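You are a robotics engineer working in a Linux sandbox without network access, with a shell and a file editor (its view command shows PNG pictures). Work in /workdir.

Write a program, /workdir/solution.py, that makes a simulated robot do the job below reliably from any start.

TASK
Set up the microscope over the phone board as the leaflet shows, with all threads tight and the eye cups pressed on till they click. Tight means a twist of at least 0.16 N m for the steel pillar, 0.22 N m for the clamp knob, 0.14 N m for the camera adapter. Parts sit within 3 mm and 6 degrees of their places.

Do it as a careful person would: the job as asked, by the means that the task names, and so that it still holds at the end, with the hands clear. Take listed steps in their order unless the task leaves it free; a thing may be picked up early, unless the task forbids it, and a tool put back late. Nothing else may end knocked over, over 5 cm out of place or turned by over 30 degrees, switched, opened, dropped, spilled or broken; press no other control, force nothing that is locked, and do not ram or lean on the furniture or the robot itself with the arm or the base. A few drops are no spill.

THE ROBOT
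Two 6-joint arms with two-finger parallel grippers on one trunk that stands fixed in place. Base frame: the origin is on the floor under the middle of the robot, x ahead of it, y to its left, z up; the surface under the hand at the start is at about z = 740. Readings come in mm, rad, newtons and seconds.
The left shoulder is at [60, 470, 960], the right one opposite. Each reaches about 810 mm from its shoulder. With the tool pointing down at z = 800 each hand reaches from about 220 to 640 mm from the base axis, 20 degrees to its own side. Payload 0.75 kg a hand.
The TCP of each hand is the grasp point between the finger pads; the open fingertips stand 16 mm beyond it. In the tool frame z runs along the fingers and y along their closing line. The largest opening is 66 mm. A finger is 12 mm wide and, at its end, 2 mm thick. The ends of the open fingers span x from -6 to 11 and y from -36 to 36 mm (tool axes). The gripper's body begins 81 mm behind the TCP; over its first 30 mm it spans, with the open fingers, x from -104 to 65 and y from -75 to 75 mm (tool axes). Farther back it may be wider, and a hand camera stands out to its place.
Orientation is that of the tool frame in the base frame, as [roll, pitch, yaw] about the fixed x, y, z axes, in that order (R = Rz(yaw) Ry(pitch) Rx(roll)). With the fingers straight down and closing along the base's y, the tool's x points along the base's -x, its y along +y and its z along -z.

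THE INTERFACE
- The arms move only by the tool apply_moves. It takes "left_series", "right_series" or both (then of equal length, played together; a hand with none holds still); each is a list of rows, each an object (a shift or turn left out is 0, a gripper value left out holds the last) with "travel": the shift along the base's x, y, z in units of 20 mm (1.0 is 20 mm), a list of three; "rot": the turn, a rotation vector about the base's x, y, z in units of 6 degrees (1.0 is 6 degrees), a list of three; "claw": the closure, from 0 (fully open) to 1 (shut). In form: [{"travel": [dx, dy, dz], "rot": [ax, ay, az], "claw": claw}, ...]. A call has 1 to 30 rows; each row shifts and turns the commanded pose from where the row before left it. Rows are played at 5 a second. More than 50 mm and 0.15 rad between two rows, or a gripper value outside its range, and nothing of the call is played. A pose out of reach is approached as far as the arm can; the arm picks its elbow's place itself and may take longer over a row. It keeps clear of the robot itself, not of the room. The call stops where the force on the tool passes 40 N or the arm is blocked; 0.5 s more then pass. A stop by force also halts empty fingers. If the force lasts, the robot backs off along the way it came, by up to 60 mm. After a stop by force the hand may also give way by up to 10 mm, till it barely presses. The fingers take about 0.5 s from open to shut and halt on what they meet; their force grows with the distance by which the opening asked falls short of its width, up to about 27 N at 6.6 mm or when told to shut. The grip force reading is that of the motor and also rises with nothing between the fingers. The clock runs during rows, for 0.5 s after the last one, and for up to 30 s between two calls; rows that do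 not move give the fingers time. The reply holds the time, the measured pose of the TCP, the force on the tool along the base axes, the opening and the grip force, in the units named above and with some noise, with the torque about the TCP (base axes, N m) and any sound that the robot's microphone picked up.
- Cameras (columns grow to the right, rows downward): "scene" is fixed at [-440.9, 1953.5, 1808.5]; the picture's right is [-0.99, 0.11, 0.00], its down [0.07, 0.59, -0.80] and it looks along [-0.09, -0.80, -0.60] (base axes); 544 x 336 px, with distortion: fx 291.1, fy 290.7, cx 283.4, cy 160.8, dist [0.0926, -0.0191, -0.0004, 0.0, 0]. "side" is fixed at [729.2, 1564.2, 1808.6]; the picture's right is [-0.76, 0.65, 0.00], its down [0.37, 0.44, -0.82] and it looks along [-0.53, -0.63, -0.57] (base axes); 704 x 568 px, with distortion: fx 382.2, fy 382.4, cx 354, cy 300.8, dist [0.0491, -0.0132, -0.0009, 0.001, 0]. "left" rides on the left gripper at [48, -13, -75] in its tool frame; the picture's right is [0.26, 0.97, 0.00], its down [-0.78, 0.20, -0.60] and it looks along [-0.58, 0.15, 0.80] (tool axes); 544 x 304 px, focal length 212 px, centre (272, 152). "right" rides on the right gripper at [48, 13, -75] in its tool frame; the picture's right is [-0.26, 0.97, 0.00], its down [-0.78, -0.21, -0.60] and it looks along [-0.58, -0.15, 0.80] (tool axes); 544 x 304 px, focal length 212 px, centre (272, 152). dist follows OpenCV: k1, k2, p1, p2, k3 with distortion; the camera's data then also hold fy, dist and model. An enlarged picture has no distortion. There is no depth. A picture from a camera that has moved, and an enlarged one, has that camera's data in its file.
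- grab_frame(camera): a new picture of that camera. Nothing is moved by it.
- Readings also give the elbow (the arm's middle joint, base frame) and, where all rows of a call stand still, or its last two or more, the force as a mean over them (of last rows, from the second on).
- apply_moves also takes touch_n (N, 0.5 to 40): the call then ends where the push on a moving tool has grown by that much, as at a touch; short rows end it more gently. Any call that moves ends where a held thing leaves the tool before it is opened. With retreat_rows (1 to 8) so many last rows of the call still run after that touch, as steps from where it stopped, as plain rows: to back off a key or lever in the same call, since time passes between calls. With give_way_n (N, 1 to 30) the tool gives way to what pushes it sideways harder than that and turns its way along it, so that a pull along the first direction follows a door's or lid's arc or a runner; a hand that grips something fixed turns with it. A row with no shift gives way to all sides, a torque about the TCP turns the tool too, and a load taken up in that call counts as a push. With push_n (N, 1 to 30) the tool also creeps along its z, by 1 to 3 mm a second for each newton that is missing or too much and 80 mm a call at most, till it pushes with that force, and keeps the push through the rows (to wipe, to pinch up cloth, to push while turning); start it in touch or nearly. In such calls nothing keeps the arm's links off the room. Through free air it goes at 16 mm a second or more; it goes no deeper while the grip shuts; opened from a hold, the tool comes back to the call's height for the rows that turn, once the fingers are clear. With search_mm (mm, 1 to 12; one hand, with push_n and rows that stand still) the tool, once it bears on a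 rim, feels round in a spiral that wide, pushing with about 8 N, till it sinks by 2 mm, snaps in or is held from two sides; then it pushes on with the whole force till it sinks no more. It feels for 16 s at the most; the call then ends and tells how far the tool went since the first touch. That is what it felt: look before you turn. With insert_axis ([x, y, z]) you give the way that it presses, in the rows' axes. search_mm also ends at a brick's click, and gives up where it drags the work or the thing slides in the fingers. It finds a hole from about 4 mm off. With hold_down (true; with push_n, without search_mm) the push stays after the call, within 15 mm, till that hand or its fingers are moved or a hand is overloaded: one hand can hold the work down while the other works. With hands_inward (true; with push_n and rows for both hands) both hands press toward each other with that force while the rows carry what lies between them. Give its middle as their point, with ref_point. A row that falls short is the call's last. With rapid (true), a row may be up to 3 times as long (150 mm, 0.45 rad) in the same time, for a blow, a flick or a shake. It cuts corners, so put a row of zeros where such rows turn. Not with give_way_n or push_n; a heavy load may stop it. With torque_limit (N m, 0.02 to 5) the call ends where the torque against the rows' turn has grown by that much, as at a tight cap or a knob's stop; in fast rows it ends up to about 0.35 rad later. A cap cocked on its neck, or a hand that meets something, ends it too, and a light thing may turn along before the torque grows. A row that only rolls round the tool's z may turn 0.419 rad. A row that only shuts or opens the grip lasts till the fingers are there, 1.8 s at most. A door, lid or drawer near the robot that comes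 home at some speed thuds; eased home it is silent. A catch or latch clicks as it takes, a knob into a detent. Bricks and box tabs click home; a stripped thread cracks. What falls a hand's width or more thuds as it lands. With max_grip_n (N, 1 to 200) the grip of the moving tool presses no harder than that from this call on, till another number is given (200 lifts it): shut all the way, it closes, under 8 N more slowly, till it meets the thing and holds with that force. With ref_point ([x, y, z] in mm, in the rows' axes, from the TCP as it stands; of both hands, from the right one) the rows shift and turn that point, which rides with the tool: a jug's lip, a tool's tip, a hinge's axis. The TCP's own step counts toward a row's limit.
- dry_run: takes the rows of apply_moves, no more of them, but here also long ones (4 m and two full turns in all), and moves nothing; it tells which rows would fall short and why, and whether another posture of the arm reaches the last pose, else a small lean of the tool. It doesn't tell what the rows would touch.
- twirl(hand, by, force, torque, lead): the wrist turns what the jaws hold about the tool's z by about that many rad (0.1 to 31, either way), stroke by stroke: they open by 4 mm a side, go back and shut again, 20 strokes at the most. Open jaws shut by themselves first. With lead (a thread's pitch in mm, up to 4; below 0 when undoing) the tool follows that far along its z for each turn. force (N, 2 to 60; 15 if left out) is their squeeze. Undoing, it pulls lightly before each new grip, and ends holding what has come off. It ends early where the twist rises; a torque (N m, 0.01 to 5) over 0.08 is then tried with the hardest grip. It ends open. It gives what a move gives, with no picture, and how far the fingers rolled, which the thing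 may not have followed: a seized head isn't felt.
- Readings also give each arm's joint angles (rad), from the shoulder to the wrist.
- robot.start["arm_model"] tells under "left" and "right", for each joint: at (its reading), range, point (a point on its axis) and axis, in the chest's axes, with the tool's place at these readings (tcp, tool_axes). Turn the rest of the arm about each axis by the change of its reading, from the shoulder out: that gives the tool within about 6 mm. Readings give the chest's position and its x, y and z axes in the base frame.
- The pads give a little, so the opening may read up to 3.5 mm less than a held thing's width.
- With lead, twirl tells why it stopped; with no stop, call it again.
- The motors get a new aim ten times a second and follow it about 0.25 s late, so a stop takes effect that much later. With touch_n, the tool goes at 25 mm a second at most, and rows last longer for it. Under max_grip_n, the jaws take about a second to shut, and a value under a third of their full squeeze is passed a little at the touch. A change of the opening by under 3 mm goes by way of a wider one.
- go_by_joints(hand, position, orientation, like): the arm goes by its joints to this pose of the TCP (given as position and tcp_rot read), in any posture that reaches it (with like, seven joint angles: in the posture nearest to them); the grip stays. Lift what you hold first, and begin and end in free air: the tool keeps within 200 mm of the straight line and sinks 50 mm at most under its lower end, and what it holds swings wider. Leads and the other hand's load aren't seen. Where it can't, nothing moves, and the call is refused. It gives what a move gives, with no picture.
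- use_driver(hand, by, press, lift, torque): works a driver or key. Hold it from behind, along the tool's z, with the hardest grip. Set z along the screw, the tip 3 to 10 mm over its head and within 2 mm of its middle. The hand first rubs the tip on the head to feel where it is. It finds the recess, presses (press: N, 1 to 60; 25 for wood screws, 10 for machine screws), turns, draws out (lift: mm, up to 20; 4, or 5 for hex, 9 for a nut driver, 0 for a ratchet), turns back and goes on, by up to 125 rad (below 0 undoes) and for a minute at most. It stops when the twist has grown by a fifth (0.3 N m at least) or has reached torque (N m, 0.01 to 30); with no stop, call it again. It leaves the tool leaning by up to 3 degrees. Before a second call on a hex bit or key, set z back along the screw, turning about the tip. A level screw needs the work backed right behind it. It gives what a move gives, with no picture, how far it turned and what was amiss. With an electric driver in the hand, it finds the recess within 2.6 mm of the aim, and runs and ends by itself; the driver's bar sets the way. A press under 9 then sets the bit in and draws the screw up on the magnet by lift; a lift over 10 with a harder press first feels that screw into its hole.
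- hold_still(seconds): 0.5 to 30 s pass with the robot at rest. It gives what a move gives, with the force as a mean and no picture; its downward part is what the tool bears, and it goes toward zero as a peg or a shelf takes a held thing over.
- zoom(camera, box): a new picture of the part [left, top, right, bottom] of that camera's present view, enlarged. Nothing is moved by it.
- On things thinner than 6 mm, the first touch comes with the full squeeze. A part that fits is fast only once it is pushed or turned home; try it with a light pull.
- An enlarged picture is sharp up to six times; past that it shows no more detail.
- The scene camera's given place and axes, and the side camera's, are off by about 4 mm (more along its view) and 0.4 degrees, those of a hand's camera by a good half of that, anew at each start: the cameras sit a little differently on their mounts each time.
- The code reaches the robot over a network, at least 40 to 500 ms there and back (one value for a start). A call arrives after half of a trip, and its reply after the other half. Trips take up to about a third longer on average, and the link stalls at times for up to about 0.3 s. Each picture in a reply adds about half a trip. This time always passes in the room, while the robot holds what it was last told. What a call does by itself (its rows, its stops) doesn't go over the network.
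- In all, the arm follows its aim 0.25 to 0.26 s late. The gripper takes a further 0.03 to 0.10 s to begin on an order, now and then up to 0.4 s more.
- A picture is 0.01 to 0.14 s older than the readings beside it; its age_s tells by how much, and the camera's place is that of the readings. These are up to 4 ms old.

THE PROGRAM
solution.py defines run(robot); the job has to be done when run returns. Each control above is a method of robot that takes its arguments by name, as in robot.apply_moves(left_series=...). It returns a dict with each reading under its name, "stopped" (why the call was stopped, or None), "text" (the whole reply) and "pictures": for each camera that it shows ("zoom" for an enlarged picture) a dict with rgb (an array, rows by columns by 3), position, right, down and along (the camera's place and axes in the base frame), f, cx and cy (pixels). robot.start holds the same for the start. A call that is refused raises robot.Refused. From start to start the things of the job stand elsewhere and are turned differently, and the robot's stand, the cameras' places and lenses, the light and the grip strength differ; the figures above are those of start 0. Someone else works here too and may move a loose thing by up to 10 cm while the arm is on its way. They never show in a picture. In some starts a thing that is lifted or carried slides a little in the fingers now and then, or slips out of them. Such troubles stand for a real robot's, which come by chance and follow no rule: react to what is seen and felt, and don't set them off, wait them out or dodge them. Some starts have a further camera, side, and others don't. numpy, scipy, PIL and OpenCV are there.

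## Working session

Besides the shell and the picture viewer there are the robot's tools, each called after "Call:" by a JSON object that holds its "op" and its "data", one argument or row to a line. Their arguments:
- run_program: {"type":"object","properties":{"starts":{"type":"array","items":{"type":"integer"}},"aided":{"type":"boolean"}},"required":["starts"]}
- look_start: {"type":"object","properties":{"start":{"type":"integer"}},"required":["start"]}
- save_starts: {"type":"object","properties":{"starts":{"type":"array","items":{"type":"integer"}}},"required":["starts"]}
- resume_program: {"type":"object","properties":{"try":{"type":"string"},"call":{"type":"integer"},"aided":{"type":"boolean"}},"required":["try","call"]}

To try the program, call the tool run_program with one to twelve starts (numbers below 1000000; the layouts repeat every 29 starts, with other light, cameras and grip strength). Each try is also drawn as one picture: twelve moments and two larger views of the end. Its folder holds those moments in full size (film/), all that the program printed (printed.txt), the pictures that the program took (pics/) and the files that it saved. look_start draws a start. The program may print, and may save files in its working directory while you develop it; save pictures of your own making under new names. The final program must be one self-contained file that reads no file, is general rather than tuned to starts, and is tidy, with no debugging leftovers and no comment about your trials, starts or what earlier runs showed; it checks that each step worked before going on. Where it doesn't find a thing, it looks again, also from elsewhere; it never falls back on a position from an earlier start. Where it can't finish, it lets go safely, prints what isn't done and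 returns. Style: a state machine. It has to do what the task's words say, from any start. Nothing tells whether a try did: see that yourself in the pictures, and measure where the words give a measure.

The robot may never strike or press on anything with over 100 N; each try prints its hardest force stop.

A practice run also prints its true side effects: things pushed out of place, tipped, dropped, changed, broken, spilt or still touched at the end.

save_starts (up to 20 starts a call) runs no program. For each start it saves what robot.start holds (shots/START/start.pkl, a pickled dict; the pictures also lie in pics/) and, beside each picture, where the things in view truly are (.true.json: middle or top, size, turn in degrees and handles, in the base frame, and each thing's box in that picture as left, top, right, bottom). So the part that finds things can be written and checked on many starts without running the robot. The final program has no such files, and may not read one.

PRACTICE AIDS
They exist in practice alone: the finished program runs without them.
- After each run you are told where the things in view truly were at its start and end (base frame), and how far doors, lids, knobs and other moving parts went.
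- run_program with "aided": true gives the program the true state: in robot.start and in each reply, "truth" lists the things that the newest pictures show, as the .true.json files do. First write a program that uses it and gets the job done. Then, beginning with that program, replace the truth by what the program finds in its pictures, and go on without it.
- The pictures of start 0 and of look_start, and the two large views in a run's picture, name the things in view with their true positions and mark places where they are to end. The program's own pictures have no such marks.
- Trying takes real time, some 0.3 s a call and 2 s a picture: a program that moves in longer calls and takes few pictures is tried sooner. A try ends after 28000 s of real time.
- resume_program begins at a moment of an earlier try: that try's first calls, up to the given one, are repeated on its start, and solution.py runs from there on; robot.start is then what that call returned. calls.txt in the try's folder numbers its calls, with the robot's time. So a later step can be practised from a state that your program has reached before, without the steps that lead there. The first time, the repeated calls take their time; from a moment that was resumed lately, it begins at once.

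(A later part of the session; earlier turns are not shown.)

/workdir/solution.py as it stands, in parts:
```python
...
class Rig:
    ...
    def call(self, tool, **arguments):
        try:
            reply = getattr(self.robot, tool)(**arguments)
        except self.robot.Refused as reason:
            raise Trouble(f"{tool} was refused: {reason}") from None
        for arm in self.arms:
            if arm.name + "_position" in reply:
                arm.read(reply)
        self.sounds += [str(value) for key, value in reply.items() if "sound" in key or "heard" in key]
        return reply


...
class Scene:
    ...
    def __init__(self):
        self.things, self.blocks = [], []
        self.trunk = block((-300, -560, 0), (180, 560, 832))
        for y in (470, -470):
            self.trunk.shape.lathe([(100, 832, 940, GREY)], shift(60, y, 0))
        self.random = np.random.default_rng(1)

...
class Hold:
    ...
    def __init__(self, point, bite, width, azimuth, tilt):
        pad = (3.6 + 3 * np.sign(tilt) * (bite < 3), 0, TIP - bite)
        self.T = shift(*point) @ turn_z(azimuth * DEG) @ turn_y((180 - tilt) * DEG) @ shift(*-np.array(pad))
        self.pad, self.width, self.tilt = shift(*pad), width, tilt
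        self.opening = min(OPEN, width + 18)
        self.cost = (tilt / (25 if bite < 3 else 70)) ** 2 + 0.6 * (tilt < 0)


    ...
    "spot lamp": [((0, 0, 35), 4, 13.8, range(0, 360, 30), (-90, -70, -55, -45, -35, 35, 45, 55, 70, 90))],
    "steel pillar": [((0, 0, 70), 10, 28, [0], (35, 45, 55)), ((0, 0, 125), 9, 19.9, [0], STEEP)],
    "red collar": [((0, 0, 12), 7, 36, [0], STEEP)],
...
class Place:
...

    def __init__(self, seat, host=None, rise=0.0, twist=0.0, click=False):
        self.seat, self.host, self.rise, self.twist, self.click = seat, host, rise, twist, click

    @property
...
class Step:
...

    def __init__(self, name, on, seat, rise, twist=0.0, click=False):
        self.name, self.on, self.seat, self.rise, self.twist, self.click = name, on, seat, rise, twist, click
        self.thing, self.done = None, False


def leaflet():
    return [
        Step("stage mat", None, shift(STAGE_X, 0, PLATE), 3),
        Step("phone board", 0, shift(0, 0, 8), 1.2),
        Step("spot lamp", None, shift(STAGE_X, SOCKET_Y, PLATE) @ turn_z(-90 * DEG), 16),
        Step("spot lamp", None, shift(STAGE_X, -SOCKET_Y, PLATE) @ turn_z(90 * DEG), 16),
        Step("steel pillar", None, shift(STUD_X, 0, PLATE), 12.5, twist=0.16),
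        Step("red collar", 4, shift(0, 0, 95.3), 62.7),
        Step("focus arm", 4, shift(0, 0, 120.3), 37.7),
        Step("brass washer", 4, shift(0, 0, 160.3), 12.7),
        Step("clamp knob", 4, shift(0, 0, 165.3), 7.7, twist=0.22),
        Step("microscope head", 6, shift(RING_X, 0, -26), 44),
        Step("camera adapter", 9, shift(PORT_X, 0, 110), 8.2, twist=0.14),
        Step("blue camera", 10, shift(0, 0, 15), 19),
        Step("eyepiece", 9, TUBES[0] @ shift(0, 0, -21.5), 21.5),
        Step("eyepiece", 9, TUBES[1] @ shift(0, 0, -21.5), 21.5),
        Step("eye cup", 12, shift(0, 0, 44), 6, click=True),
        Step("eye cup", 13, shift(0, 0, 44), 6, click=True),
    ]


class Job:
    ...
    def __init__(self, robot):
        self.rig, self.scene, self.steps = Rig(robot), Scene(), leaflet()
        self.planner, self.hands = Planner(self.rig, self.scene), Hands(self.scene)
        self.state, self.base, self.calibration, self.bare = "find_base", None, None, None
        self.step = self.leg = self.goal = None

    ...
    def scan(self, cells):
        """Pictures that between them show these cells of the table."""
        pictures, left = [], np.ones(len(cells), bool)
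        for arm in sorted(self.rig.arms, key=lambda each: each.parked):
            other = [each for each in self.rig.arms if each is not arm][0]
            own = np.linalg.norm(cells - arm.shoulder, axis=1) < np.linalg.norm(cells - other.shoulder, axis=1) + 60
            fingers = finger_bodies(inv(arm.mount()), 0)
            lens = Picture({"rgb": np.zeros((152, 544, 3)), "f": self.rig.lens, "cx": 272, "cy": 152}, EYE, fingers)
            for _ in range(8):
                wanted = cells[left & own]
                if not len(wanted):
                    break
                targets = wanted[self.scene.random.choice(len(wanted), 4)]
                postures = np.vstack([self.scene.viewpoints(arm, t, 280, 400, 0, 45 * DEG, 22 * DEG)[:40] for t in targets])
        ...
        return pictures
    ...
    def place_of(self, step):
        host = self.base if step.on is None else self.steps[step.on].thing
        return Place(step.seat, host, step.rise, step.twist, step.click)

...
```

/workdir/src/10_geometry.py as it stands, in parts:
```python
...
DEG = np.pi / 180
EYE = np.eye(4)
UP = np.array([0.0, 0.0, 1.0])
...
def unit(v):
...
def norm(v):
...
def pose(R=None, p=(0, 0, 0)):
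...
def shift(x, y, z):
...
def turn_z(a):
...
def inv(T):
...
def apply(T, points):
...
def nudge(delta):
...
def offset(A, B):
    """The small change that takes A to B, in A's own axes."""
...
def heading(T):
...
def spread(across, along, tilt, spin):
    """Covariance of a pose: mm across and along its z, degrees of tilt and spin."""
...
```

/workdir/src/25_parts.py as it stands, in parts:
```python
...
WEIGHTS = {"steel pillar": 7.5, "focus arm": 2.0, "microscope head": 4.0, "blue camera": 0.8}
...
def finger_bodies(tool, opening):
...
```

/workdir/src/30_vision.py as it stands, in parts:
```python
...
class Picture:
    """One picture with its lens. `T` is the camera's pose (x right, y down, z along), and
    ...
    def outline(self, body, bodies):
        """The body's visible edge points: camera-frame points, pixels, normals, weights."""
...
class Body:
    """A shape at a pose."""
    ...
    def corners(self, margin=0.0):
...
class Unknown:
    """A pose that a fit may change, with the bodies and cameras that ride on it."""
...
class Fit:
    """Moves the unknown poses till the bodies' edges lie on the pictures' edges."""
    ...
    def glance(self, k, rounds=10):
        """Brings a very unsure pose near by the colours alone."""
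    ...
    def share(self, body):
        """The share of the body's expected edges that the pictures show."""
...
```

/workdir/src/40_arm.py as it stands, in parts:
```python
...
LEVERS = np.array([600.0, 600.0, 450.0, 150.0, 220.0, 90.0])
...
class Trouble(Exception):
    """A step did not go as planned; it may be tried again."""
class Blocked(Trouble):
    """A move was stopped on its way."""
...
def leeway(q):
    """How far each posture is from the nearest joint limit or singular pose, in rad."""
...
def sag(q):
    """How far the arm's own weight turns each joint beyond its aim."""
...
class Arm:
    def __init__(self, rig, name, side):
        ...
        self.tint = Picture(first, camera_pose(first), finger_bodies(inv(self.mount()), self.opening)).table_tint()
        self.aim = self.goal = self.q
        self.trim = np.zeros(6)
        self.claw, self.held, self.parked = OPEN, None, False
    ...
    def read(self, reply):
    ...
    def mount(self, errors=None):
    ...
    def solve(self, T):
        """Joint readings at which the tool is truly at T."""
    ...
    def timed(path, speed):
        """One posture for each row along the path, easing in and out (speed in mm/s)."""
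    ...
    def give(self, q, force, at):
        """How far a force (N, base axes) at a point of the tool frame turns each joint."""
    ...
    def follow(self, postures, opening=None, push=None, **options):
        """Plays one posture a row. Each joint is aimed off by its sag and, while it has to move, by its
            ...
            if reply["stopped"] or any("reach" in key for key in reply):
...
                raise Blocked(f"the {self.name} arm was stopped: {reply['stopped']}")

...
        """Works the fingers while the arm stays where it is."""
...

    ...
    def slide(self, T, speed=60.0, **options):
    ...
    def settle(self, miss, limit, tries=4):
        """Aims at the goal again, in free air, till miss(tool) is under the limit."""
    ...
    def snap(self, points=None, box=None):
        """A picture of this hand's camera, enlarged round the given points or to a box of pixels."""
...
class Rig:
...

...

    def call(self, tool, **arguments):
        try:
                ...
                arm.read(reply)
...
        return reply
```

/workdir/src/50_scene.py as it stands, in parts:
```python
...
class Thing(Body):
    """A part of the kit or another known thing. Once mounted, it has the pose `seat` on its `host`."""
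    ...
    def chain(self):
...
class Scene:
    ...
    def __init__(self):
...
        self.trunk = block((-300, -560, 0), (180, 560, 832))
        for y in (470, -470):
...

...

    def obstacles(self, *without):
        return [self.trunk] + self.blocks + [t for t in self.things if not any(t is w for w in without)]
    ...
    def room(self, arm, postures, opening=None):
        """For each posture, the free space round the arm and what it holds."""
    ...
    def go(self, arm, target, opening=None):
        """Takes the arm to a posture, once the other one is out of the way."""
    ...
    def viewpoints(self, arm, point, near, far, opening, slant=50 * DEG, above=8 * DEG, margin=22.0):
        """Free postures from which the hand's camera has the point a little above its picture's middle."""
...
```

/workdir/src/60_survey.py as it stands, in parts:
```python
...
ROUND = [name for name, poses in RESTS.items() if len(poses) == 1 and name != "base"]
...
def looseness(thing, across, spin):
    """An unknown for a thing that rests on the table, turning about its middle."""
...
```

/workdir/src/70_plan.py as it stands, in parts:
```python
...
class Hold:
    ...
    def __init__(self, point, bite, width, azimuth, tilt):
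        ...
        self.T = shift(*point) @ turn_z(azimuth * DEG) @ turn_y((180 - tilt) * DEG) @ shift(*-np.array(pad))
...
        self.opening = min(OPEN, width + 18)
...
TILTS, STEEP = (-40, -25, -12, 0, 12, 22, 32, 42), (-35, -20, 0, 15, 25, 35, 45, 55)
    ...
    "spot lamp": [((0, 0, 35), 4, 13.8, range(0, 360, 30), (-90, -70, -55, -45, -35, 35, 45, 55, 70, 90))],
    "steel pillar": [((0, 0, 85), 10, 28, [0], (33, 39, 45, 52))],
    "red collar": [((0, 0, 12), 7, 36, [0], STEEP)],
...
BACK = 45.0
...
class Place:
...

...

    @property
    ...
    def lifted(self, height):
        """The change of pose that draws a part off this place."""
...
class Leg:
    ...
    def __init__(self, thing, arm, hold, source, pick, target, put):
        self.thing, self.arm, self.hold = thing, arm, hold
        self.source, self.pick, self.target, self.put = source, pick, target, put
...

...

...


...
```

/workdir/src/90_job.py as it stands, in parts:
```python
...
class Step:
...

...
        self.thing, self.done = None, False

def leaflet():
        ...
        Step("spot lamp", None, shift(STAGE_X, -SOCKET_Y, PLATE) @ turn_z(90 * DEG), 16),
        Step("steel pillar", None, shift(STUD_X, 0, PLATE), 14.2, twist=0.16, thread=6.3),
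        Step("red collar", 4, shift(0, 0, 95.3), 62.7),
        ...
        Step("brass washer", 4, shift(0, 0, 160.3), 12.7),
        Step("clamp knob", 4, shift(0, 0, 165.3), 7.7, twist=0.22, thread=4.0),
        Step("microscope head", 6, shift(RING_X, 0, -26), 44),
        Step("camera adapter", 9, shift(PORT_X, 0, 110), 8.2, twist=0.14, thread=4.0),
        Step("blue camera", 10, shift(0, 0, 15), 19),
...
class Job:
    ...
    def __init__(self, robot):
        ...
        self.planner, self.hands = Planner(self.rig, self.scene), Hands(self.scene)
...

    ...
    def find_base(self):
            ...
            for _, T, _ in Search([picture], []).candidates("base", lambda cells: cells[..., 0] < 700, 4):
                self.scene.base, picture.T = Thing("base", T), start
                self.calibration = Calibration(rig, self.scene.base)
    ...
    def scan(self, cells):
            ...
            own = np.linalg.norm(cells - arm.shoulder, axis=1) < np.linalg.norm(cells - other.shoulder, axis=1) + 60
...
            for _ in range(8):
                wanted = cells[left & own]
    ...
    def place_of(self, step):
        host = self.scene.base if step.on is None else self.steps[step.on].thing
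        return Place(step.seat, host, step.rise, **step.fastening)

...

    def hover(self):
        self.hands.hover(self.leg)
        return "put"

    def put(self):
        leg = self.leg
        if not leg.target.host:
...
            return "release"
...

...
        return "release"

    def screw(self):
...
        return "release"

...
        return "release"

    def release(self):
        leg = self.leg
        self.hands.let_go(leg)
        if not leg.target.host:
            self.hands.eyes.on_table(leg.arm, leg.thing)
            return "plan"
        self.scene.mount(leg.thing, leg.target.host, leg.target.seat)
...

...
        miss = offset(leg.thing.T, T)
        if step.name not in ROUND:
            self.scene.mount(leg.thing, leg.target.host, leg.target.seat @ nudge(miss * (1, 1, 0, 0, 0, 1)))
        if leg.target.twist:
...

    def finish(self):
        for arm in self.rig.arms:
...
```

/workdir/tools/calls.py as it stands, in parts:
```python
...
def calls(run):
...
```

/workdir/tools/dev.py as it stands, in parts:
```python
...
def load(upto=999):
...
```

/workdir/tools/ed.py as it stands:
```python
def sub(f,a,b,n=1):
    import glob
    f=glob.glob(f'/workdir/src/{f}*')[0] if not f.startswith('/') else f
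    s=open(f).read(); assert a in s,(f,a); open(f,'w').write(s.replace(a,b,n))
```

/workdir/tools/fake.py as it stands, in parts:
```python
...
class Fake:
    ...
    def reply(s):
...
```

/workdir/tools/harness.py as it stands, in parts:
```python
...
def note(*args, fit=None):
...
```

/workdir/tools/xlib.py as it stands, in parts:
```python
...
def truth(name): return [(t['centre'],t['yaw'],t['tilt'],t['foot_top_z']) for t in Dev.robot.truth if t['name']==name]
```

```bash
cd /workdir
cat > src/80_skills.py <<'EOF'


# --------------------------------------------------------------------------
# Skills: looking, taking, fitting, screwing
# --------------------------------------------------------------------------

class Lost(Trouble):
    """A thing is not where it was thought to be."""


class Grip:
    """A part between the fingers, at the pose T in the tool frame."""

    def __init__(self, thing, hold, T):
        self.thing, self.hold, self.T, self.weight = thing, hold, T, WEIGHTS.get(thing.name, 0.3)

    def balls(self):
        patches = self.thing.shape.patches[::3]
        return np.c_[apply(self.T, patches[:, :3] - 2 * patches[:, 3:6]), np.full(len(patches), 3.0)]


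class Eyes:
    """Measures poses with a hand's camera. They come out in that arm's own reckoning,
    so what is left of its calibration errors cancels."""

    def __init__(self, scene):
        self.scene = scene

    def on_table(self, arm, thing):
        picture = arm.snap(thing.corners(14))
        seen = Thing(thing.name, thing.T)
        fit = Fit([picture], [seen], [looseness(seen, 3.5, 5.0)], [t for t in self.scene.things if t is not thing])
        fit.run()
        note("table", thing.name, fit.share(seen), offset(thing.T, seen.T) * D6, fit=fit)  # DEV
        if fit.share(seen) < 0.5:
            raise Lost(f"the {thing.name} is not where it was")
        thing.T = seen.T
        return thing.T

    def in_hand(self, arm, picture, slack=1.0):
        grip = arm.held
        seen = Body(grip.thing.shape, picture.tool @ grip.T)
        cov = np.diag((slack * np.array([1.5, 0.4, 1.5, 1.0 * DEG, 3 * DEG, 1.2 * DEG])) ** 2)
        others = [t for t in self.scene.things if t is not grip.thing]
        fit = Fit([picture], [seen], [Unknown(picture.tool @ grip.hold.pad, cov, [seen])], others)
        fit.run()
        T = unspun(grip.thing, inv(picture.tool) @ seen.T, grip.T)
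        note("hand", grip.thing.name, fit.share(seen), offset(grip.T, T) * D6, "open", arm.opening, fit=fit)  # DEV
        if fit.share(seen) > 0.45:
            grip.T = T
        return fit.share(seen) > 0.45

    def on_stand(self, arm, picture, thing, play):
        """Fits the picture to the stand and to one thing on it within its play, and lets the stand
        follow what was seen. Returns the thing's pose for this arm and its pose on the stand, or
        None twice if too little of it shows."""
        camera, seen = picture.T, Body(thing.shape, thing.T)
        others = [t for t in self.scene.things if t is not thing and not (arm.held and t is arm.held.thing)]
        stand = [t for t in others if t.chain()[-1] is self.scene.base]
        if arm.held:
            picture.blockers.append(Body(arm.held.thing.shape, inv(arm.mount()) @ arm.held.T, 0.8))
        about = pose(p=picture.tool[:3, 3])
        unknowns = [Unknown(about, spread(1.5, 1.2, 0.3, 0.5), [picture]), Unknown(thing.T, play, [seen])]
        fit = Fit([picture], stand + [seen], unknowns, others)
        fit.run()
        T, change = unspun(thing, seen.T, thing.T), camera @ inv(picture.T)
        note("stand", thing.name, fit.share(seen), "of %.0f" % fit.support.get(id(seen), (0, 0))[1], "arm", offset(thing.T, change @ thing.T) * D6, "play", offset(thing.T, T) * D6, fit=fit)  # DEV
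        picture.T = camera
        if fit.share(seen) < 0.45:
            return None, None
        slid = self.scene.slide(change, about[:3, 3], 0.7)
        return change @ T, slid @ T

    def sight(self, arm, q, thing):
        """How much of the thing's edges the hand's camera would show at this posture."""
        blockers = finger_bodies(inv(arm.mount()), arm.opening)
        if arm.held:
            blockers.append(Body(arm.held.thing.shape, inv(arm.mount()) @ arm.held.T))
        others = [t for t in self.scene.things if not (arm.held and t is arm.held.thing)]
        return arm.rig.blank(arm.camera(q), blockers).outline(thing, others)[3].sum()

    def find_stand(self, arm):
        """Measures the base anew, since twisting and pressing may have shifted it."""
        scene, base = self.scene, self.scene.base
        for reach in (4.0, 15.0, 30.0):
            postures = scene.viewpoints(arm, base.middle + 30 * UP, 240, 340, arm.opening, 55 * DEG)
            postures = sorted(postures, key=lambda q: norm((q - arm.goal) * LEVERS))[:24:3]
            if not postures:
                continue
            scene.go(arm, max(postures, key=lambda q: self.sight(arm, q, base)))
            picture = arm.snap(base.corners(2 * reach))
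            camera, stand = picture.T, [t for t in scene.things if t.chain()[-1] is base]
            fit = Fit([picture], stand, [Unknown(base.T, spread(reach, 1, 0.3, reach / 2), [picture])], scene.things)
            if reach > 5:
                fit.glance(0)
            fit.run(4)
            note("find stand", fit.share(base), offset(base.T, camera @ inv(picture.T) @ base.T) * D6, fit=fit)  # DEV
            if fit.share(base) > 0.6:
                return scene.slide(camera @ inv(picture.T), base.middle, 1.0)
        raise Trouble("the base is not where it was")


def unspun(thing, T, like):
    """A round thing's turn about its axis cannot be seen, so it keeps the one it had."""
    return T @ turn_z(-offset(like, T)[5]) if thing.name in ROUND else T


class Hands:
    def __init__(self, scene):
        self.scene, self.eyes = scene, Eyes(scene)

    @staticmethod
    def reach(arm, T, limit=0.7, speed=60.0, **options):
        """Goes straight to a tool pose and settles there."""
        def miss(tool):
            change = offset(T, tool)
            return norm(change[:3]) + 40 * norm(change[3:])
        arm.slide(T, speed, **options)
        if miss(arm.tool()) > 10:
            raise Blocked(f"something is in the {arm.name} hand's way")
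        arm.settle(miss, limit)

    @staticmethod
    def holds(arm, width):
        return width - 5 < arm.opening < width + 2.5

    def close(self, arm, width):
        arm.fingers(width + 2, 0)
        note("close", arm.opening, width, arm.grip)  # DEV
        if not self.holds(arm, width):
            raise Lost("the fingers did not close on the part")

    def locate(self, arm, thing):
        if not thing.host:
            return self.eyes.on_table(arm, thing)
        own, _ = self.eyes.on_stand(arm, arm.snap(thing.corners(20)), thing, spread(1, 2, 1.5, 2))
        if own is None:
            raise Lost(f"the {thing.name} is not where it was")
        return own

    def take(self, leg):
        arm, thing, grasp = leg.arm, leg.thing, leg.pick @ leg.hold.T
        self.scene.go(arm, arm.solve(thing.T @ grasp @ shift(0, 0, -BACK)), leg.hold.opening)
        T = self.locate(arm, thing)
        self.reach(arm, T @ grasp @ shift(0, 0, -BACK / 2), 4.0)
        self.reach(arm, T @ grasp, 1.1, 40)
        self.close(arm, leg.hold.width)
        held = inv(arm.tool()) @ T @ leg.pick
        held[1, 3] -= (held @ leg.hold.T @ leg.hold.pad)[1, 3]
        arm.held = Grip(thing, leg.hold, held)
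        self.scene.mount(thing, None, None)
        arm.slide(leg.source.lifted(leg.source.rise + 25) @ arm.tool(arm.goal), 45)
        note("lifted lag", (arm.goal - arm.q) * 1000, arm.force)  # DEV
        self.look_at_load(arm, arm.snap(apply(arm.tool() @ held, Body(thing.shape, EYE).corners(6))))

    def look_at_load(self, arm, picture):
        if not self.holds(arm, arm.held.hold.width):
            raise Lost(f"the {arm.held.thing.name} slipped out")
        if not self.eyes.in_hand(arm, picture) and not self.eyes.in_hand(arm, picture, 3.0):
            raise Trouble(f"the {arm.held.thing.name} is not seen in the hand")

    def look(self, leg):
        """Measures the held part and its place in one picture."""
        arm, place = leg.arm, leg.target
        mouth = apply(place.T, list(itertools.product((-32, 32), (-32, 32), (place.rise - 22, place.rise))))
        picture = arm.snap(np.vstack([mouth, Body(leg.thing.shape, arm.tool() @ arm.held.T).corners(5)]))
        self.look_at_load(arm, picture)
        if place.host:
            play = spread(0.4, 0.3, 0.2, 1.5 * (place.host is not self.scene.base) + 0.01)
            host, _ = self.eyes.on_stand(arm, picture, place.host, play)
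            leg.goal = leg.goal if host is None else host @ place.seat @ leg.put

    def hover(self, leg):
        """Brings the part over its place, by way of a spot from which the camera sees that place."""
        arm, place = leg.arm, leg.target
        leg.goal = place.T @ leg.put
        above = place.lifted(place.rise + 16) @ leg.goal @ inv(arm.held.T)
        back = unit((arm.mount()[:3, 2] @ above[:3, :3].T) * (-1, -1, 0))
        spots = arm.solve(np.array([pose(p=d * (back + 0.2 * UP)) @ above for d in (0, 30, 60)]))
        usable = (leeway(spots) > 0.1) & (self.scene.room(arm, spots) > 6)
        sights = np.array([self.eyes.sight(arm, q, place.host) if place.host else 0 for q in spots]) * usable
        spot = np.argmax(sights >= min(0.6 * sights.max(), 40))
        note("sights", sights)  # DEV
        self.scene.go(arm, spots[spot])
        self.look(leg)
        if spot:
            self.scene.go(arm, arm.solve(leg.tool(place.rise + 16)))

    def lower(self, leg):
        """Sets the part down on the table."""
        arm = leg.arm
        self.reach(arm, shift(0, 0, 4) @ leg.tool(0), 2.5)
        arm.slide(shift(0, 0, -2) @ leg.tool(0), 12)

    def enter(self, leg):
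        """Feels the part into the mouth of its place, and moves the goal to where it went in."""
        arm, place = leg.arm, leg.target
        shallow = place.rise < 4
        for k in range(16):
            side = 0.55 * np.sqrt(k) * np.array([np.cos(2.4 * k), np.sin(2.4 * k)]) * (not shallow)
            start = np.r_[side, place.rise + 2.5]
            arm.slide(leg.tool(start[2], side), 40)
            if k % 3 == 2 and not shallow:
                self.look(leg)
                arm.slide(leg.tool(start[2], side), 40)
            arm.settle(lambda T: norm((leg.foot(T) - start) * (1, 1, 0.3)), 0.5 if shallow or k else 0.7)
            before = leg.foot()  # DEV
            arm.slide(leg.tool(max(place.rise - 6, place.thread - 2), side), 12)
            if shallow:
                self.look(leg)
            foot = leg.foot()
            note("peck", k, side, before, foot, arm.force, arm.opening)  # DEV
            if not self.holds(arm, leg.hold.width):
                raise Lost(f"the {leg.thing.name} slipped out")
            if shallow and abs(foot[:2]).max() < 0.55 + 0.2 * place.rise and foot[2] < 0.4 + place.rise / 2:
                return
            if not shallow and foot[2] < max(place.rise - 2.8, (place.rise + place.thread) / 2):
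                leg.goal = leg.goal @ shift(*(side + foot[:2]) / 2, 0)
                return
        raise Trouble(f"the {leg.thing.name} does not go in")

    def sink(self, leg):
        """Slides the part home; where it sticks, the hand eases off and goes on from there."""
        arm = leg.arm
        for _ in range(12):
            height = leg.foot()[2]
            if leg.target.rise < 4:
                return
            arm.slide(leg.tool(max(height - 18, -3.5)), 25)
            foot = leg.foot()
            note("sink", height, foot, arm.force, arm.opening)  # DEV
            if foot[2] < 1.2 or (foot[2] < 3 and foot[2] > height - 0.5):
                return
            if foot[2] > height - 1:
                arm.slide(leg.tool(foot[2] + 2), 25)
        raise Trouble(f"the {leg.thing.name} sticks on its way in")

    def press(self, leg):
        """Presses the part on, harder each time, till it clicks."""
        arm, heard = leg.arm, len(leg.arm.rig.sounds)
        for force in (4, 8, 12, 16, 20, 24):
            arm.slide(leg.tool(0), 12, push=-force * leg.goal[:3, 2])
            note("press", force, leg.foot(), arm.force, arm.rig.sounds[heard:])  # DEV
            if any("click" in sound for sound in arm.rig.sounds[heard:]):
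                return
        raise Trouble(f"the {leg.thing.name} does not click")

    def let_go(self, leg):
        """Eases off, opens and draws back."""
        arm, grip = leg.arm, leg.arm.held
        here = arm.tool()
        grip.thing.T, arm.held = here @ grip.T, None
        arm.fingers(grip.hold.opening)
        arm.slide(here @ shift(0, 0, -BACK), 50)


class Screwing:
    """Turns a part in by swinging the whole hand round its axis, stroke by stroke. The joints'
    friction shows in the twist that is read, so the twist counts from what the free turns gave."""

    PIECE, PROBE, PITCH = 33 * DEG, 11 * DEG, 1.5

    def __init__(self, hands, leg):
        self.hands, self.leg, self.arm, self.scene = hands, leg, leg.arm, hands.scene
        self.turned, self.angles, self.twists = 0.0, [], []
        self.low, self.high = self.sweep()

    def grasp(self, angle, height):
        return self.leg.goal @ shift(0, 0, height) @ turn_z(angle) @ self.leg.hold.T

    @property
    def angle(self):
        return heading(inv(self.leg.goal) @ self.arm.tool() @ inv(self.leg.hold.T))

    @property
    def height(self):
        return max(self.leg.target.thread - self.PITCH * self.turned / (2 * np.pi), 0)

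    def sweep(self):
        """The angles between which the hand can swing."""
        arm, leg, angles = self.arm, self.leg, np.arange(-43, 44) * 4 * DEG
        free = np.ones(len(angles), bool)
        for height in (0, leg.target.thread):
            q = arm.solve(np.array([self.grasp(a, height) for a in angles]))
            gaps = self.scene.gaps(*arm.balls(q, leg.hold.opening), self.scene.obstacles(leg.thing))
            free &= (leeway(q) > 0.12) & (gaps.min(0) > 2) & (abs(np.gradient(q, axis=0)).max(1) < 0.3)
        free[43] = True
        ends = np.flatnonzero(np.r_[True, ~free, True]) - 1
        low, high = angles[ends[ends < 43].max() + 1], angles[ends[ends > 43].min() - 1]
        note("sweep", low / DEG, high / DEG)  # DEV
        if high - low < 30 * DEG:
            raise Trouble(f"there is no room to turn the {leg.thing.name}")
        return low, high

    def rise(self, k):
        """By how much the k-th twist from the end exceeds that of the free turns near its angle."""
        angles, twists = np.array(self.angles[:-3]), np.array(self.twists[:-3])
        if len(twists) < 6:
            return 0.0
        near = np.argsort(abs(angles - self.angles[-k]))[:max(6, len(twists) // 3)]
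        return self.twists[-k] - np.median(twists[near])

    def stroke(self):
        """One swing in pieces, short ones where the twist rises; tells whether the part is tight."""
        arm, leg = self.arm, self.leg
        start, first, done = inv(leg.goal) @ arm.tool(), self.angle, 0.0
        while first - done > self.low + 3 * DEG:
            left = first - done - self.low
            piece = left / np.ceil(left / (self.PROBE if self.rise(1) > 0.55 * leg.target.twist else self.PIECE))
            path = arm.solve(np.array([leg.goal @ shift(0, 0, -self.PITCH * a / (2 * np.pi)) @ turn_z(-a) @ start
                                       for a in done + np.linspace(0, piece, 10)]))
            arm.follow(arm.timed(path, 150), push=-2.5 * UP)
            done, self.turned = done + piece, self.turned + piece
            lever = (arm.tool() - leg.goal)[:3, 3] / 1000
            self.angles.append(first - done)
            self.twists.append(arm.moment[2] + np.cross(lever, arm.force)[2])
            rises = [self.rise(k) for k in (1, 2, 3)] if len(self.twists) > 2 else [0.0]
            note("  piece %.0f at %.0f twist %.2f rise %.2f" % (self.turned / DEG, self.angles[-1] / DEG, self.twists[-1], rises[0]), (arm.tool() - arm.tool(arm.goal))[:3, 3], arm.opening)  # DEV
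            if np.mean(rises) > leg.target.twist and min(rises) > 0.5 * leg.target.twist:
                return True
            if not self.hands.holds(arm, leg.hold.width):
                break
        return False

    def regrip(self):
        """Lets go, swings back, finds the axis again and closes on it."""
        arm, leg, thing = self.arm, self.leg, self.leg.thing
        arm.held = None
        self.scene.mount(thing, leg.target.host, leg.target.seat @ leg.put @ shift(0, 0, self.height))
        arm.fingers(leg.hold.width + 14)
        path = arm.solve(np.array([self.grasp(a, self.height) for a in np.linspace(self.angle, self.high, 30)]))
        arm.follow(arm.timed(path, 230))
        own, T = self.hands.eyes.on_stand(arm, arm.snap(thing.corners(15)), thing, spread(0.3, 1.2, 0.1, 0.01))
        if own is not None:
            note("height", self.height, (inv(leg.target.T) @ T)[2, 3], truth(thing.name))  # DEV
            leg.goal = leg.goal @ shift(*apply(inv(leg.goal) @ own, leg.hold.point)[:2], 0)
        self.hands.reach(arm, self.grasp(self.high, self.height), 2.0)
        self.hands.close(arm, leg.hold.width)
        point = apply(leg.goal, leg.hold.point + self.height * UP)
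        leg.goal = pose(p=-apply(inv(arm.tool()), point)[1] * arm.tool()[:3, 1] * (1, 1, 0)) @ leg.goal
        arm.held = Grip(thing, leg.hold, inv(arm.tool()) @ leg.goal @ shift(0, 0, self.height))
        arm.held.weight = 0.0

    def run(self):
        most = 2 * np.pi * (self.leg.target.thread / self.PITCH + 2.5)
        self.arm.held.weight *= 0.5
        while not self.stroke():
            if self.turned > most:
                raise Trouble(f"the {self.leg.thing.name} does not get tight")
            self.regrip()
EOF
PYTHONPATH=tools python3 - <<'EOF'
from ed import sub
sub('40','''                self.aim = self.goal = self.q
                raise''','''                self.goal, self.aim = self.q, self.q - sag(self.q) - self.give(self.q, *load)
                raise''')
sub('40','''    def fingers(self, opening, **options):
        """Works the fingers while the arm stays where it is."""
        self.follow([self.q], opening, **options)''','''    def fingers(self, *openings):
        """Works the fingers while the arm stays where it is."""
        for opening in openings:
            self.follow([self.q], opening)''')
sub('40','''    def call(self, tool, **arguments):''','''    def blank(self, T, blockers, rows=304):
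        """A picture without content, for telling what a hand's camera would show."""
        return Picture({"rgb": np.zeros((rows, 544, 3), np.uint8), "f": self.lens, "cx": 272, "cy": 152}, T, blockers)

    def call(self, tool, **arguments):''')
sub('40','''self.sounds += [str(value) for key, value in reply.items() if "sound" in key or "heard" in key]''','''self.sounds += [line for line in reply["text"].splitlines() if "click" in line or "thud" in line or "crack" in line]''')
sub('50','''        self.things, self.blocks = [], []
''','''        self.base, self.things, self.blocks = None, [], []
''')
sub('50','''    def obstacles(self, *without):''','''    def slide(self, change, point, share):
        """Moves the base over the table by a share of what a change of pose does at a point."""
        moved = pose(p=point + share * (apply(change, point) - point) * (1, 1, 0))
        moved = moved @ turn_z(share * heading(change)) @ pose(p=-point)
        self.base.T = moved @ self.base.T
        self.mount(self.base, None, None)
        return moved

    def obstacles(self, *without):''')
sub('70','''        self.pad, self.width, self.tilt = shift(*pad), width, tilt''','''        self.point, self.pad, self.width, self.tilt = np.array(point, float), shift(*pad), width, tilt''')
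sub('70','''[((0, 0, 70), 10, 28, [0], (35, 45, 55)), ((0, 0, 125), 9, 19.9, [0], STEEP)]''','''[((0, 0, 85), 10, 28, [0], (33, 39, 45, 52))]''')
sub('70','''    def __init__(self, seat, host=None, rise=0.0, twist=0.0, click=False):
        self.seat, self.host, self.rise, self.twist, self.click = seat, host, rise, twist, click
''','''    def __init__(self, seat, host=None, rise=0.0, twist=0.0, thread=0.0, click=False):
        self.seat, self.host, self.rise, self.twist, self.thread, self.click = seat, host, rise, twist, thread, click
''')
sub('70','''        self.source, self.pick, self.target, self.put = source, pick, target, put
''','''        self.source, self.pick, self.target, self.put = source, pick, target, put
        self.goal = target.T @ put

    def tool(self, height, side=(0, 0)):
        """The tool's pose that has the held part so far off its goal."""
        return self.goal @ shift(*side, height) @ inv(self.arm.held.T)

    def foot(self, tool=None):
        """Where the held part is, seen from its goal."""
        return (inv(self.goal) @ (self.arm.tool() if tool is None else tool) @ self.arm.held.T)[:3, 3]
''')
sub('90','''    def __init__(self, name, on, seat, rise, twist=0.0, click=False):
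        self.name, self.on, self.seat, self.rise, self.twist, self.click = name, on, seat, rise, twist, click
''','''    def __init__(self, name, on, seat, rise, **fastening):
        self.name, self.on, self.seat, self.rise, self.fastening = name, on, seat, rise, fastening
''')
sub('90','14.2, twist=0.16)','14.2, twist=0.16, thread=6.3)')
sub('90','7.7, twist=0.22)','7.7, twist=0.22, thread=4.0)')
sub('90','8.2, twist=0.14)','8.2, twist=0.14, thread=4.0)')
sub('90','step.rise, step.twist, step.click)','step.rise, **step.fastening)')
sub('90','''self.state, self.base, self.calibration, self.bare = "find_base", None, None, None
        self.step = self.leg = self.goal = None''','''self.state, self.calibration, self.bare, self.step, self.leg = "find_base", None, None, None, None''')
sub('90','''            fingers = finger_bodies(inv(arm.mount()), 0)
            lens = Picture({"rgb": np.zeros((152, 544, 3)), "f": self.rig.lens, "cx": 272, "cy": 152}, EYE, fingers)
''','''            lens = self.rig.blank(EYE, finger_bodies(inv(arm.mount()), 0), 152)
''')
s=open('src/90_job.py').read().replace('self.base','self.scene.base')
i=s.index('    def hover(self):'); j=s.index('    def finish(self):')
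s=s[:i]+'''    def hover(self):
        self.hands.hover(self.leg)
        return "put"

    def put(self):
        leg = self.leg
        if not leg.target.host:
            self.hands.lower(leg)
            return "release"
        self.hands.enter(leg)
        return "screw" if leg.target.twist else "press" if leg.target.click else "sink"

    def sink(self):
        self.hands.sink(self.leg)
        return "release"

    def screw(self):
        Screwing(self.hands, self.leg).run()
        return "release"

    def press(self):
        self.hands.press(self.leg)
        return "release"

    def release(self):
        leg = self.leg
        self.hands.let_go(leg)
        if not leg.target.host:
            self.hands.eyes.on_table(leg.arm, leg.thing)
            return "plan"
        self.scene.mount(leg.thing, leg.target.host, leg.target.seat)
        return "check"

    def check(self):
        leg, step, eyes = self.leg, self.step, self.hands.eyes
        _, T = eyes.on_stand(leg.arm, leg.arm.snap(leg.thing.corners(25)), leg.thing, spread(1.5, 3, 2, 3))
        note("TRUTH", truth(step.name))  # DEV
        miss = offset(leg.thing.T, T)
        if step.name not in ROUND:
            self.scene.mount(leg.thing, leg.target.host, leg.target.seat @ nudge(miss * (1, 1, 0, 0, 0, 1)))
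        if leg.target.twist:
            eyes.find_stand(leg.arm)
        step.done = leg.target.seat is step.seat
        return "plan"

'''+s[j:]
open('src/90_job.py','w').write(s)
EOF
cat tools/dev.py; ls runs/019_start0/state_* | tail -3
```

```text
import glob,pickle,sys,types,time
import numpy as np,cv2
np.set_printoptions(precision=2,suppress=True,linewidth=170)
def load(upto=999):
    m=types.ModuleType('sol'); sys.modules['sol']=m
    for f in sorted(glob.glob('/workdir/src/*.py')):
        if int(f.split('/')[-1][:2])<=upto: exec(compile(open(f).read(),f,'exec'),m.__dict__)
    return m
def picT(p):
    T=np.eye(4); R=np.array([p['right'],p['down'],p['along']]).T; u,_,v=np.linalg.svd(R); T[:3,:3]=u@v; T[:3,3]=p['position']; return T
def shots(run):
    "list of (picture data, last readings, camera)"
    L=pickle.load(open(f'/workdir/runs/{run}/log.pkl','rb')); out=[]; last=None
    for n,kw,r,qc in L:
        if 'left_position' in r: last=r
        if n in('zoom','grab_frame'): out.append((list(r['pictures'].values())[0],last,kw['camera'],qc))
    return out
def draw(pic,bodies,others=(),k=2,rot=True,text='',gain=1.0):
    im=cv2.resize((255*(pic.rgb[...,::-1]/255.)**(1/gain)).astype(np.uint8),None,fx=k,fy=k,interpolation=cv2.INTER_CUBIC)
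    for b in bodies:
        x,px,n,w,_=pic.outline(b,list(bodies)+list(others))
        if len(x)==0: continue
        pl,cl=pic.crossings(px,n,3); hit=(cl*np.exp(-0.5*(pl/1.2)**2)).max(1)
        for p,h in zip(px,hit):
            cv2.circle(im,tuple(np.round(((p+0.5)*k-0.5)*16).astype(int).tolist()),int(16*(1.0 if k>=2 else 0.6)),(0,255,0) if h>0.35 else (0,0,255),-1,cv2.LINE_AA,4)
    if rot: im=im[::-1,::-1].copy()
    cv2.putText(im,text,(3,14),0,0.5,(0,255,255),1)
    return im
def mont(ims,cols,out='/tmp/m.png'):
    H=max(i.shape[0] for i in ims);W=max(i.shape[1] for i in ims); rows=(len(ims)+cols-1)//cols
    M=np.zeros((rows*H,cols*W,3),np.uint8)
    for k,im in enumerate(ims): M[k//cols*H:k//cols*H+im.shape[0],k%cols*W:k%cols*W+im.shape[1]]=im
    cv2.imwrite(out,M)
runs/019_start0/state_0145_put.pkl
runs/019_start0/state_0152_release.pkl
runs/019_start0/state_0157_plan.pkl
```

```bash
cd /workdir && cat tools/fake.py tools/truth.py; ls /tmp/*.py; tail -5 runs/019_start0/notes.txt | cut -c1-200; grep -h '"spot lamp"' -A14 shots/0/pics/000_scene.true.json | head -40; python3 - <<'EOF'
import json,glob
for n in range(20):
    T={}
    for f in glob.glob(f'/workdir/shots/{n}/pics/*.true.json'):
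        d=json.load(open(f)); d=d if isinstance(d,list) else d.get('things',d)
        for t in d:
            if t['name']=='spot lamp': T[tuple(t['centre'])]=(t['yaw'],t['tilt'],t['foot_top_z'])
    print(n,T)
EOF
```

```text
"""dry logic test: a kinematic robot that returns the start picture"""
import sys,pickle,os; sys.path.insert(0,'/workdir'); sys.path.insert(0,'/workdir/tools')
import numpy as np, solution as S
from truth import things
class Fake:
    class Refused(Exception): pass
    def __init__(s,n):
        s.start=pickle.load(open(f'/workdir/shots/{n}/start.pkl','rb')); s.start['truth']=things(n); s.r=dict(s.start)
        s.T={h:S.pose(S.Rotation.from_euler('xyz',s.r[h+'_tcp_rot']).as_matrix(),s.r[h+'_position']) for h in('left','right')}
        s.m={h:S.inv(s.T[h])@S.camera_pose(s.start['pictures'][h]) for h in s.T}
    def reply(s):
        for h,T in s.T.items(): s.r[h+'_position']=T[:3,3].tolist(); s.r[h+'_tcp_rot']=S.Rotation.from_matrix(T[:3,:3]).as_euler('xyz').tolist()
        return dict(s.r,pictures={},text='')
    def go_by_joints(s,hand,position,orientation,like): s.T[hand]=S.pose(S.Rotation.from_euler('xyz',orientation).as_matrix(),position); return s.reply()
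    def apply_moves(s,**k):
        for h in s.T:
            for r in k.get(h+'_series',[]):
                assert np.linalg.norm(r['travel'])*20<50 and np.linalg.norm(r['rot'])*6*S.DEG<0.15,r
                s.T[h]=S.pose(S.rotation(np.array(r['rot'])*6*S.DEG)@s.T[h][:3,:3],s.T[h][:3,3]+20*np.array(r['travel'])); s.r[h+'_grip_width']=66*(1-r['claw']); s.r['time_s']+=0.2
        return s.reply()
    def pic(s,h):
        C=s.T[h]@s.m[h]; return dict(s.start['pictures'][h],position=C[:3,3],right=C[:3,0],down=C[:3,1],along=C[:3,2])
    def grab_frame(s,camera): return dict(stopped=None,text='',pictures={camera:s.pic(camera)})
    def zoom(s,camera,box): return dict(stopped=None,text='',pictures={'zoom':s.pic(camera)})
os.makedirs('/tmp/fake',exist_ok=True); os.chdir('/tmp/fake'); os.system('rm -f *'); S.run(Fake(int(sys.argv[1]))); os.system('tail -n 12 notes.txt | cut -c1-250')
import json,glob,pickle,numpy as np
def things(s):
    out=[]
    for f in glob.glob(f'/workdir/shots/{s}/pics/*.true.json'):
        for t in json.load(open(f))['things']:
            if not any(o['name']==t['name'] and o['centre']==t['centre'] for o in out): out.append(t)
    return sorted(out,key=lambda t:t['name'])
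if __name__=='__main__':
    from collections import defaultdict
    D=defaultdict(list)
    for s in range(20):
        d=pickle.load(open(f'/workdir/shots/{s}/start.pkl','rb'))
        print(s,list(d['pictures']), d['left_position'],d['right_position'],d['chest position'], d['pictures']['scene']['position'], d['pictures']['left']['f'], d['pictures']['right']['f'],d['pictures']['left']['rgb'].shape)
        for t in things(s): D[t['name']].append((s,t))
    for n,l in D.items():
        print(n, l[0][1]['size'], set(k for s,t in l for k in t))
        print('   '+'; '.join(f"{s}:{t['centre'][0]:.0f},{t['centre'][1]:.0f},{t['centre'][2]:.0f} y{t['yaw']:.0f}"+(f" t{t['tilt']}" if t['tilt'] else '') for s,t in l))
/tmp/a.py
/tmp/b.py
/tmp/body.py
/tmp/c.py
/tmp/c2.py
/tmp/c3.py
/tmp/c4.py
/tmp/c5.py
/tmp/c6.py
/tmp/d.py
/tmp/e.py
/tmp/f1.py
/tmp/f2.py
/tmp/fb.py
/tmp/t.py
/tmp/t1.py
/tmp/t10.py
/tmp/t2.py
/tmp/t3.py
/tmp/t4.py
/tmp/t5.py
/tmp/t6.py
/tmp/t7.py
/tmp/t8.py
/tmp/t9.py
/tmp/v.py
/tmp/zm.py
[152 304s cpu47] STATE release phone board
[157 309s cpu47] f054 stand phone board 0.96 arm [-0.29  1.04  1.49  0.18 -0.06 -0.04] play [ 0.39  1.07  1.09  0.28 -0.03  0.05]
[157 309s cpu47] TRUTH [('phone board', [503.0, -63.0, 769.0], -90.0, 1, [766.0, 772.0])]
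[157 309s cpu47] STATE plan phone board
[157 309s cpu48] Traceback (most recent call last):   File "solution.py", line 2145, in run     try: main(Logged(robot))          ~~~~^^^^^^^^^^^^^^^   File "solution.py", line 2157, in main     job.a
{"time_s": 0.0, "things": [{"name": "stage mat", "centre": [319.0, 42.0, 745.0], "size": [88.0, 56.0, 9.0], "yaw": -136.0, "tilt": 0, "foot_top_z": [740.0, 749.0], "box": [136, 124, 151, 132]}, {"name": "phone board", "centre": [395.0, 301.0, 754.0], "size": [58.0, 26.0, 5.0], "yaw": -53.0, "tilt": 0, "foot_top_z": [752.0, 757.0], "box": [115, 146, 123, 151]}, {"name": "red collar", "centre": [662.0, 104.0, 752.0], "size": [36.0, 34.0, 25.0], "yaw": -96.0, "tilt": 0, "foot_top_z": [740.0, 765.0], "box": [81, 131, 89, 137]}, {"name": "focus arm", "centre": [533.0, 160.0, 760.0], "size": [70.0, 140.0, 40.0], "yaw": -79.0, "tilt": 0, "foot_top_z": [740.0, 780.0], "box": [89, 132, 116, 142]}, {"name": "brass washer", "centre": [339.0, 136.0, 742.0], "size": [32.0, 30.0, 5.0], "yaw": 10.0, "tilt": 0, "foot_top_z": [740.0, 745.0]}, {"name": "microscope head", "centre": [386.0, -227.0, 804.0], "size": [94.0, 84.0, 128.0], "yaw": 97.0, "tilt": 0, "foot_top_z": [740.0, 868.0], "box": [133, 94, 149, 113]}, {"name": "eyepiece", "centre": [463.0, -360.0, 765.0], "size": [30.0, 30.0, 50.0], "yaw": -115.0, "tilt": 0, "foot_top_z": [740.0, 790.0]}, {"name": "eyepiece", "centre": [605.0, -320.0, 765.0], "size": [30.0, 30.0, 50.0], "yaw": -155.0, "tilt": 0, "foot_top_z": [740.0, 790.0], "box": [113, 100, 119, 107]}, {"name": "blue camera", "centre": [492.0, -520.0, 767.0], "size": [38.0, 38.0, 54.0], "yaw": -161.0, "tilt": 0, "foot_top_z": [740.0, 794.0]}, {"name": "spot lamp", "centre": [694.0, -357.0, 753.0], "size": [31.0, 20.0, 81.0], "yaw": 54.0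, "tilt": 96, "foot_top_z": [737.0, 768.0]}, {"name": "spot lamp", "centre": [281.0, -260.0, 748.0], "size": [31.0, 20.0, 81.0], "yaw": -39.0, "tilt": 87, "foot_top_z": [735.0, 761.0]}, {"name": "steel pillar", "centre": [677.0, 208.0, 826.0], "size": [40.0, 38.0, 173.0], "yaw": -98.0, "tilt": 0, "foot_top_z": [740.0, 913.0], "box": [63, 119, 80, 146]}, {"name": "clamp knob", "centre": [372.0, 195.0, 751.0], "size": [40.0, 40.0, 22.0], "yaw": 15.0, "tilt": 0, "foot_top_z": [740.0, 762.0], "box": [124, 136, 132, 141]}, {"name": "eye cup", "centre": [573.0, -416.0, 748.0], "size": [36.0, 34.0, 16.0], "yaw": -81.0, "tilt": 0, "foot_top_z": [740.0, 756.0]}, {"name": "eye cup", "centre": [537.0, -212.0, 748.0], "size": [36.0, 34.0, 16.0], "yaw": -26.0, "tilt": 0, "foot_top_z": [740.0, 756.0]}, {"name": "camera adapter", "centre": [352.0, -351.0, 757.0], "size": [30.0, 29.0, 34.0], "yaw": 141.0, "tilt": 0, "foot_top_z": [740.0, 774.0]}]}
0 {(694.0, -357.0, 753.0): (54.0, 96, [737.0, 768.0]), (281.0, -260.0, 748.0): (-39.0, 87, [735.0, 761.0])}
1 {(576.0, -490.0, 748.0): (-18.0, 87, [735.0, 761.0]), (625.0, -269.0, 748.0): (-127.0, 87, [735.0, 761.0])}
2 {(268.0, -239.0, 748.0): (-168.0, 87, [735.0, 761.0]), (601.0, -482.0, 748.0): (-91.0, 87, [735.0, 761.0])}
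3 {(302.0, -79.0, 748.0): (-72.0, 87, [735.0, 761.0]), (311.0, -356.0, 748.0): (-44.0, 87, [735.0, 761.0])}
4 {(699.0, -376.0, 748.0): (180.0, 87, [735.0, 761.0]), (626.0, -365.0, 748.0): (-120.0, 87, [735.0, 761.0])}
5 {(297.0, -373.0, 748.0): (-80.0, 87, [735.0, 761.0]), (318.0, -271.0, 748.0): (148.0, 87, [735.0, 761.0])}
6 {(494.0, -413.0, 748.0): (-158.0, 87, [735.0, 761.0]), (690.0, -528.0, 748.0): (-1.0, 87, [735.0, 761.0])}
7 {(405.0, -213.0, 748.0): (5.0, 87, [735.0, 761.0]), (376.0, -418.0, 748.0): (78.0, 87, [735.0, 761.0])}
8 {(408.0, -324.0, 748.0): (56.0, 87, [735.0, 761.0]), (416.0, -449.0, 748.0): (-43.0, 87, [735.0, 761.0])}
9 {(709.0, -436.0, 748.0): (52.0, 87, [735.0, 761.0]), (618.0, -514.0, 748.0): (91.0, 87, [735.0, 761.0])}
10 {(507.0, -525.0, 748.0): (-122.0, 87, [735.0, 761.0]), (321.0, -130.0, 748.0): (-62.0, 87, [735.0, 761.0])}
11 {(313.0, -216.0, 748.0): (-154.0, 87, [735.0, 761.0]), (477.0, -305.0, 748.0): (-41.0, 87, [735.0, 761.0])}
12 {(290.0, -456.0, 748.0): (29.0, 87, [735.0, 761.0]), (450.0, -355.0, 748.0): (-41.0, 87, [735.0, 761.0])}
13 {(351.0, -398.0, 748.0): (-63.0, 87, [735.0, 761.0]), (504.0, -497.0, 748.0): (43.0, 87, [735.0, 761.0])}
14 {(256.0, -514.0, 748.0): (127.0, 87, [735.0, 761.0]), (404.0, -326.0, 748.0): (-150.0, 87, [735.0, 761.0])}
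15 {(460.0, -525.0, 748.0): (-167.0, 87, [735.0, 761.0]), (603.0, -339.0, 748.0): (0.0, 87, [735.0, 761.0])}
16 {(372.0, -311.0, 748.0): (44.0, 87, [735.0, 761.0]), (540.0, -441.0, 751.0): (-41.0, 81, [735.0, 768.0])}
17 {(480.0, -204.0, 748.0): (-53.0, 87, [735.0, 761.0]), (374.0, -358.0, 748.0): (176.0, 87, [735.0, 761.0])}
18 {(384.0, -530.0, 748.0): (-79.0, 87, [735.0, 761.0]), (655.0, -450.0, 748.0): (-140.0, 87, [735.0, 761.0])}
19 {(653.0, -411.0, 748.0): (37.0, 87, [735.0, 761.0]), (455.0, -473.0, 748.0): (-83.0, 87, [735.0, 761.0])}
```

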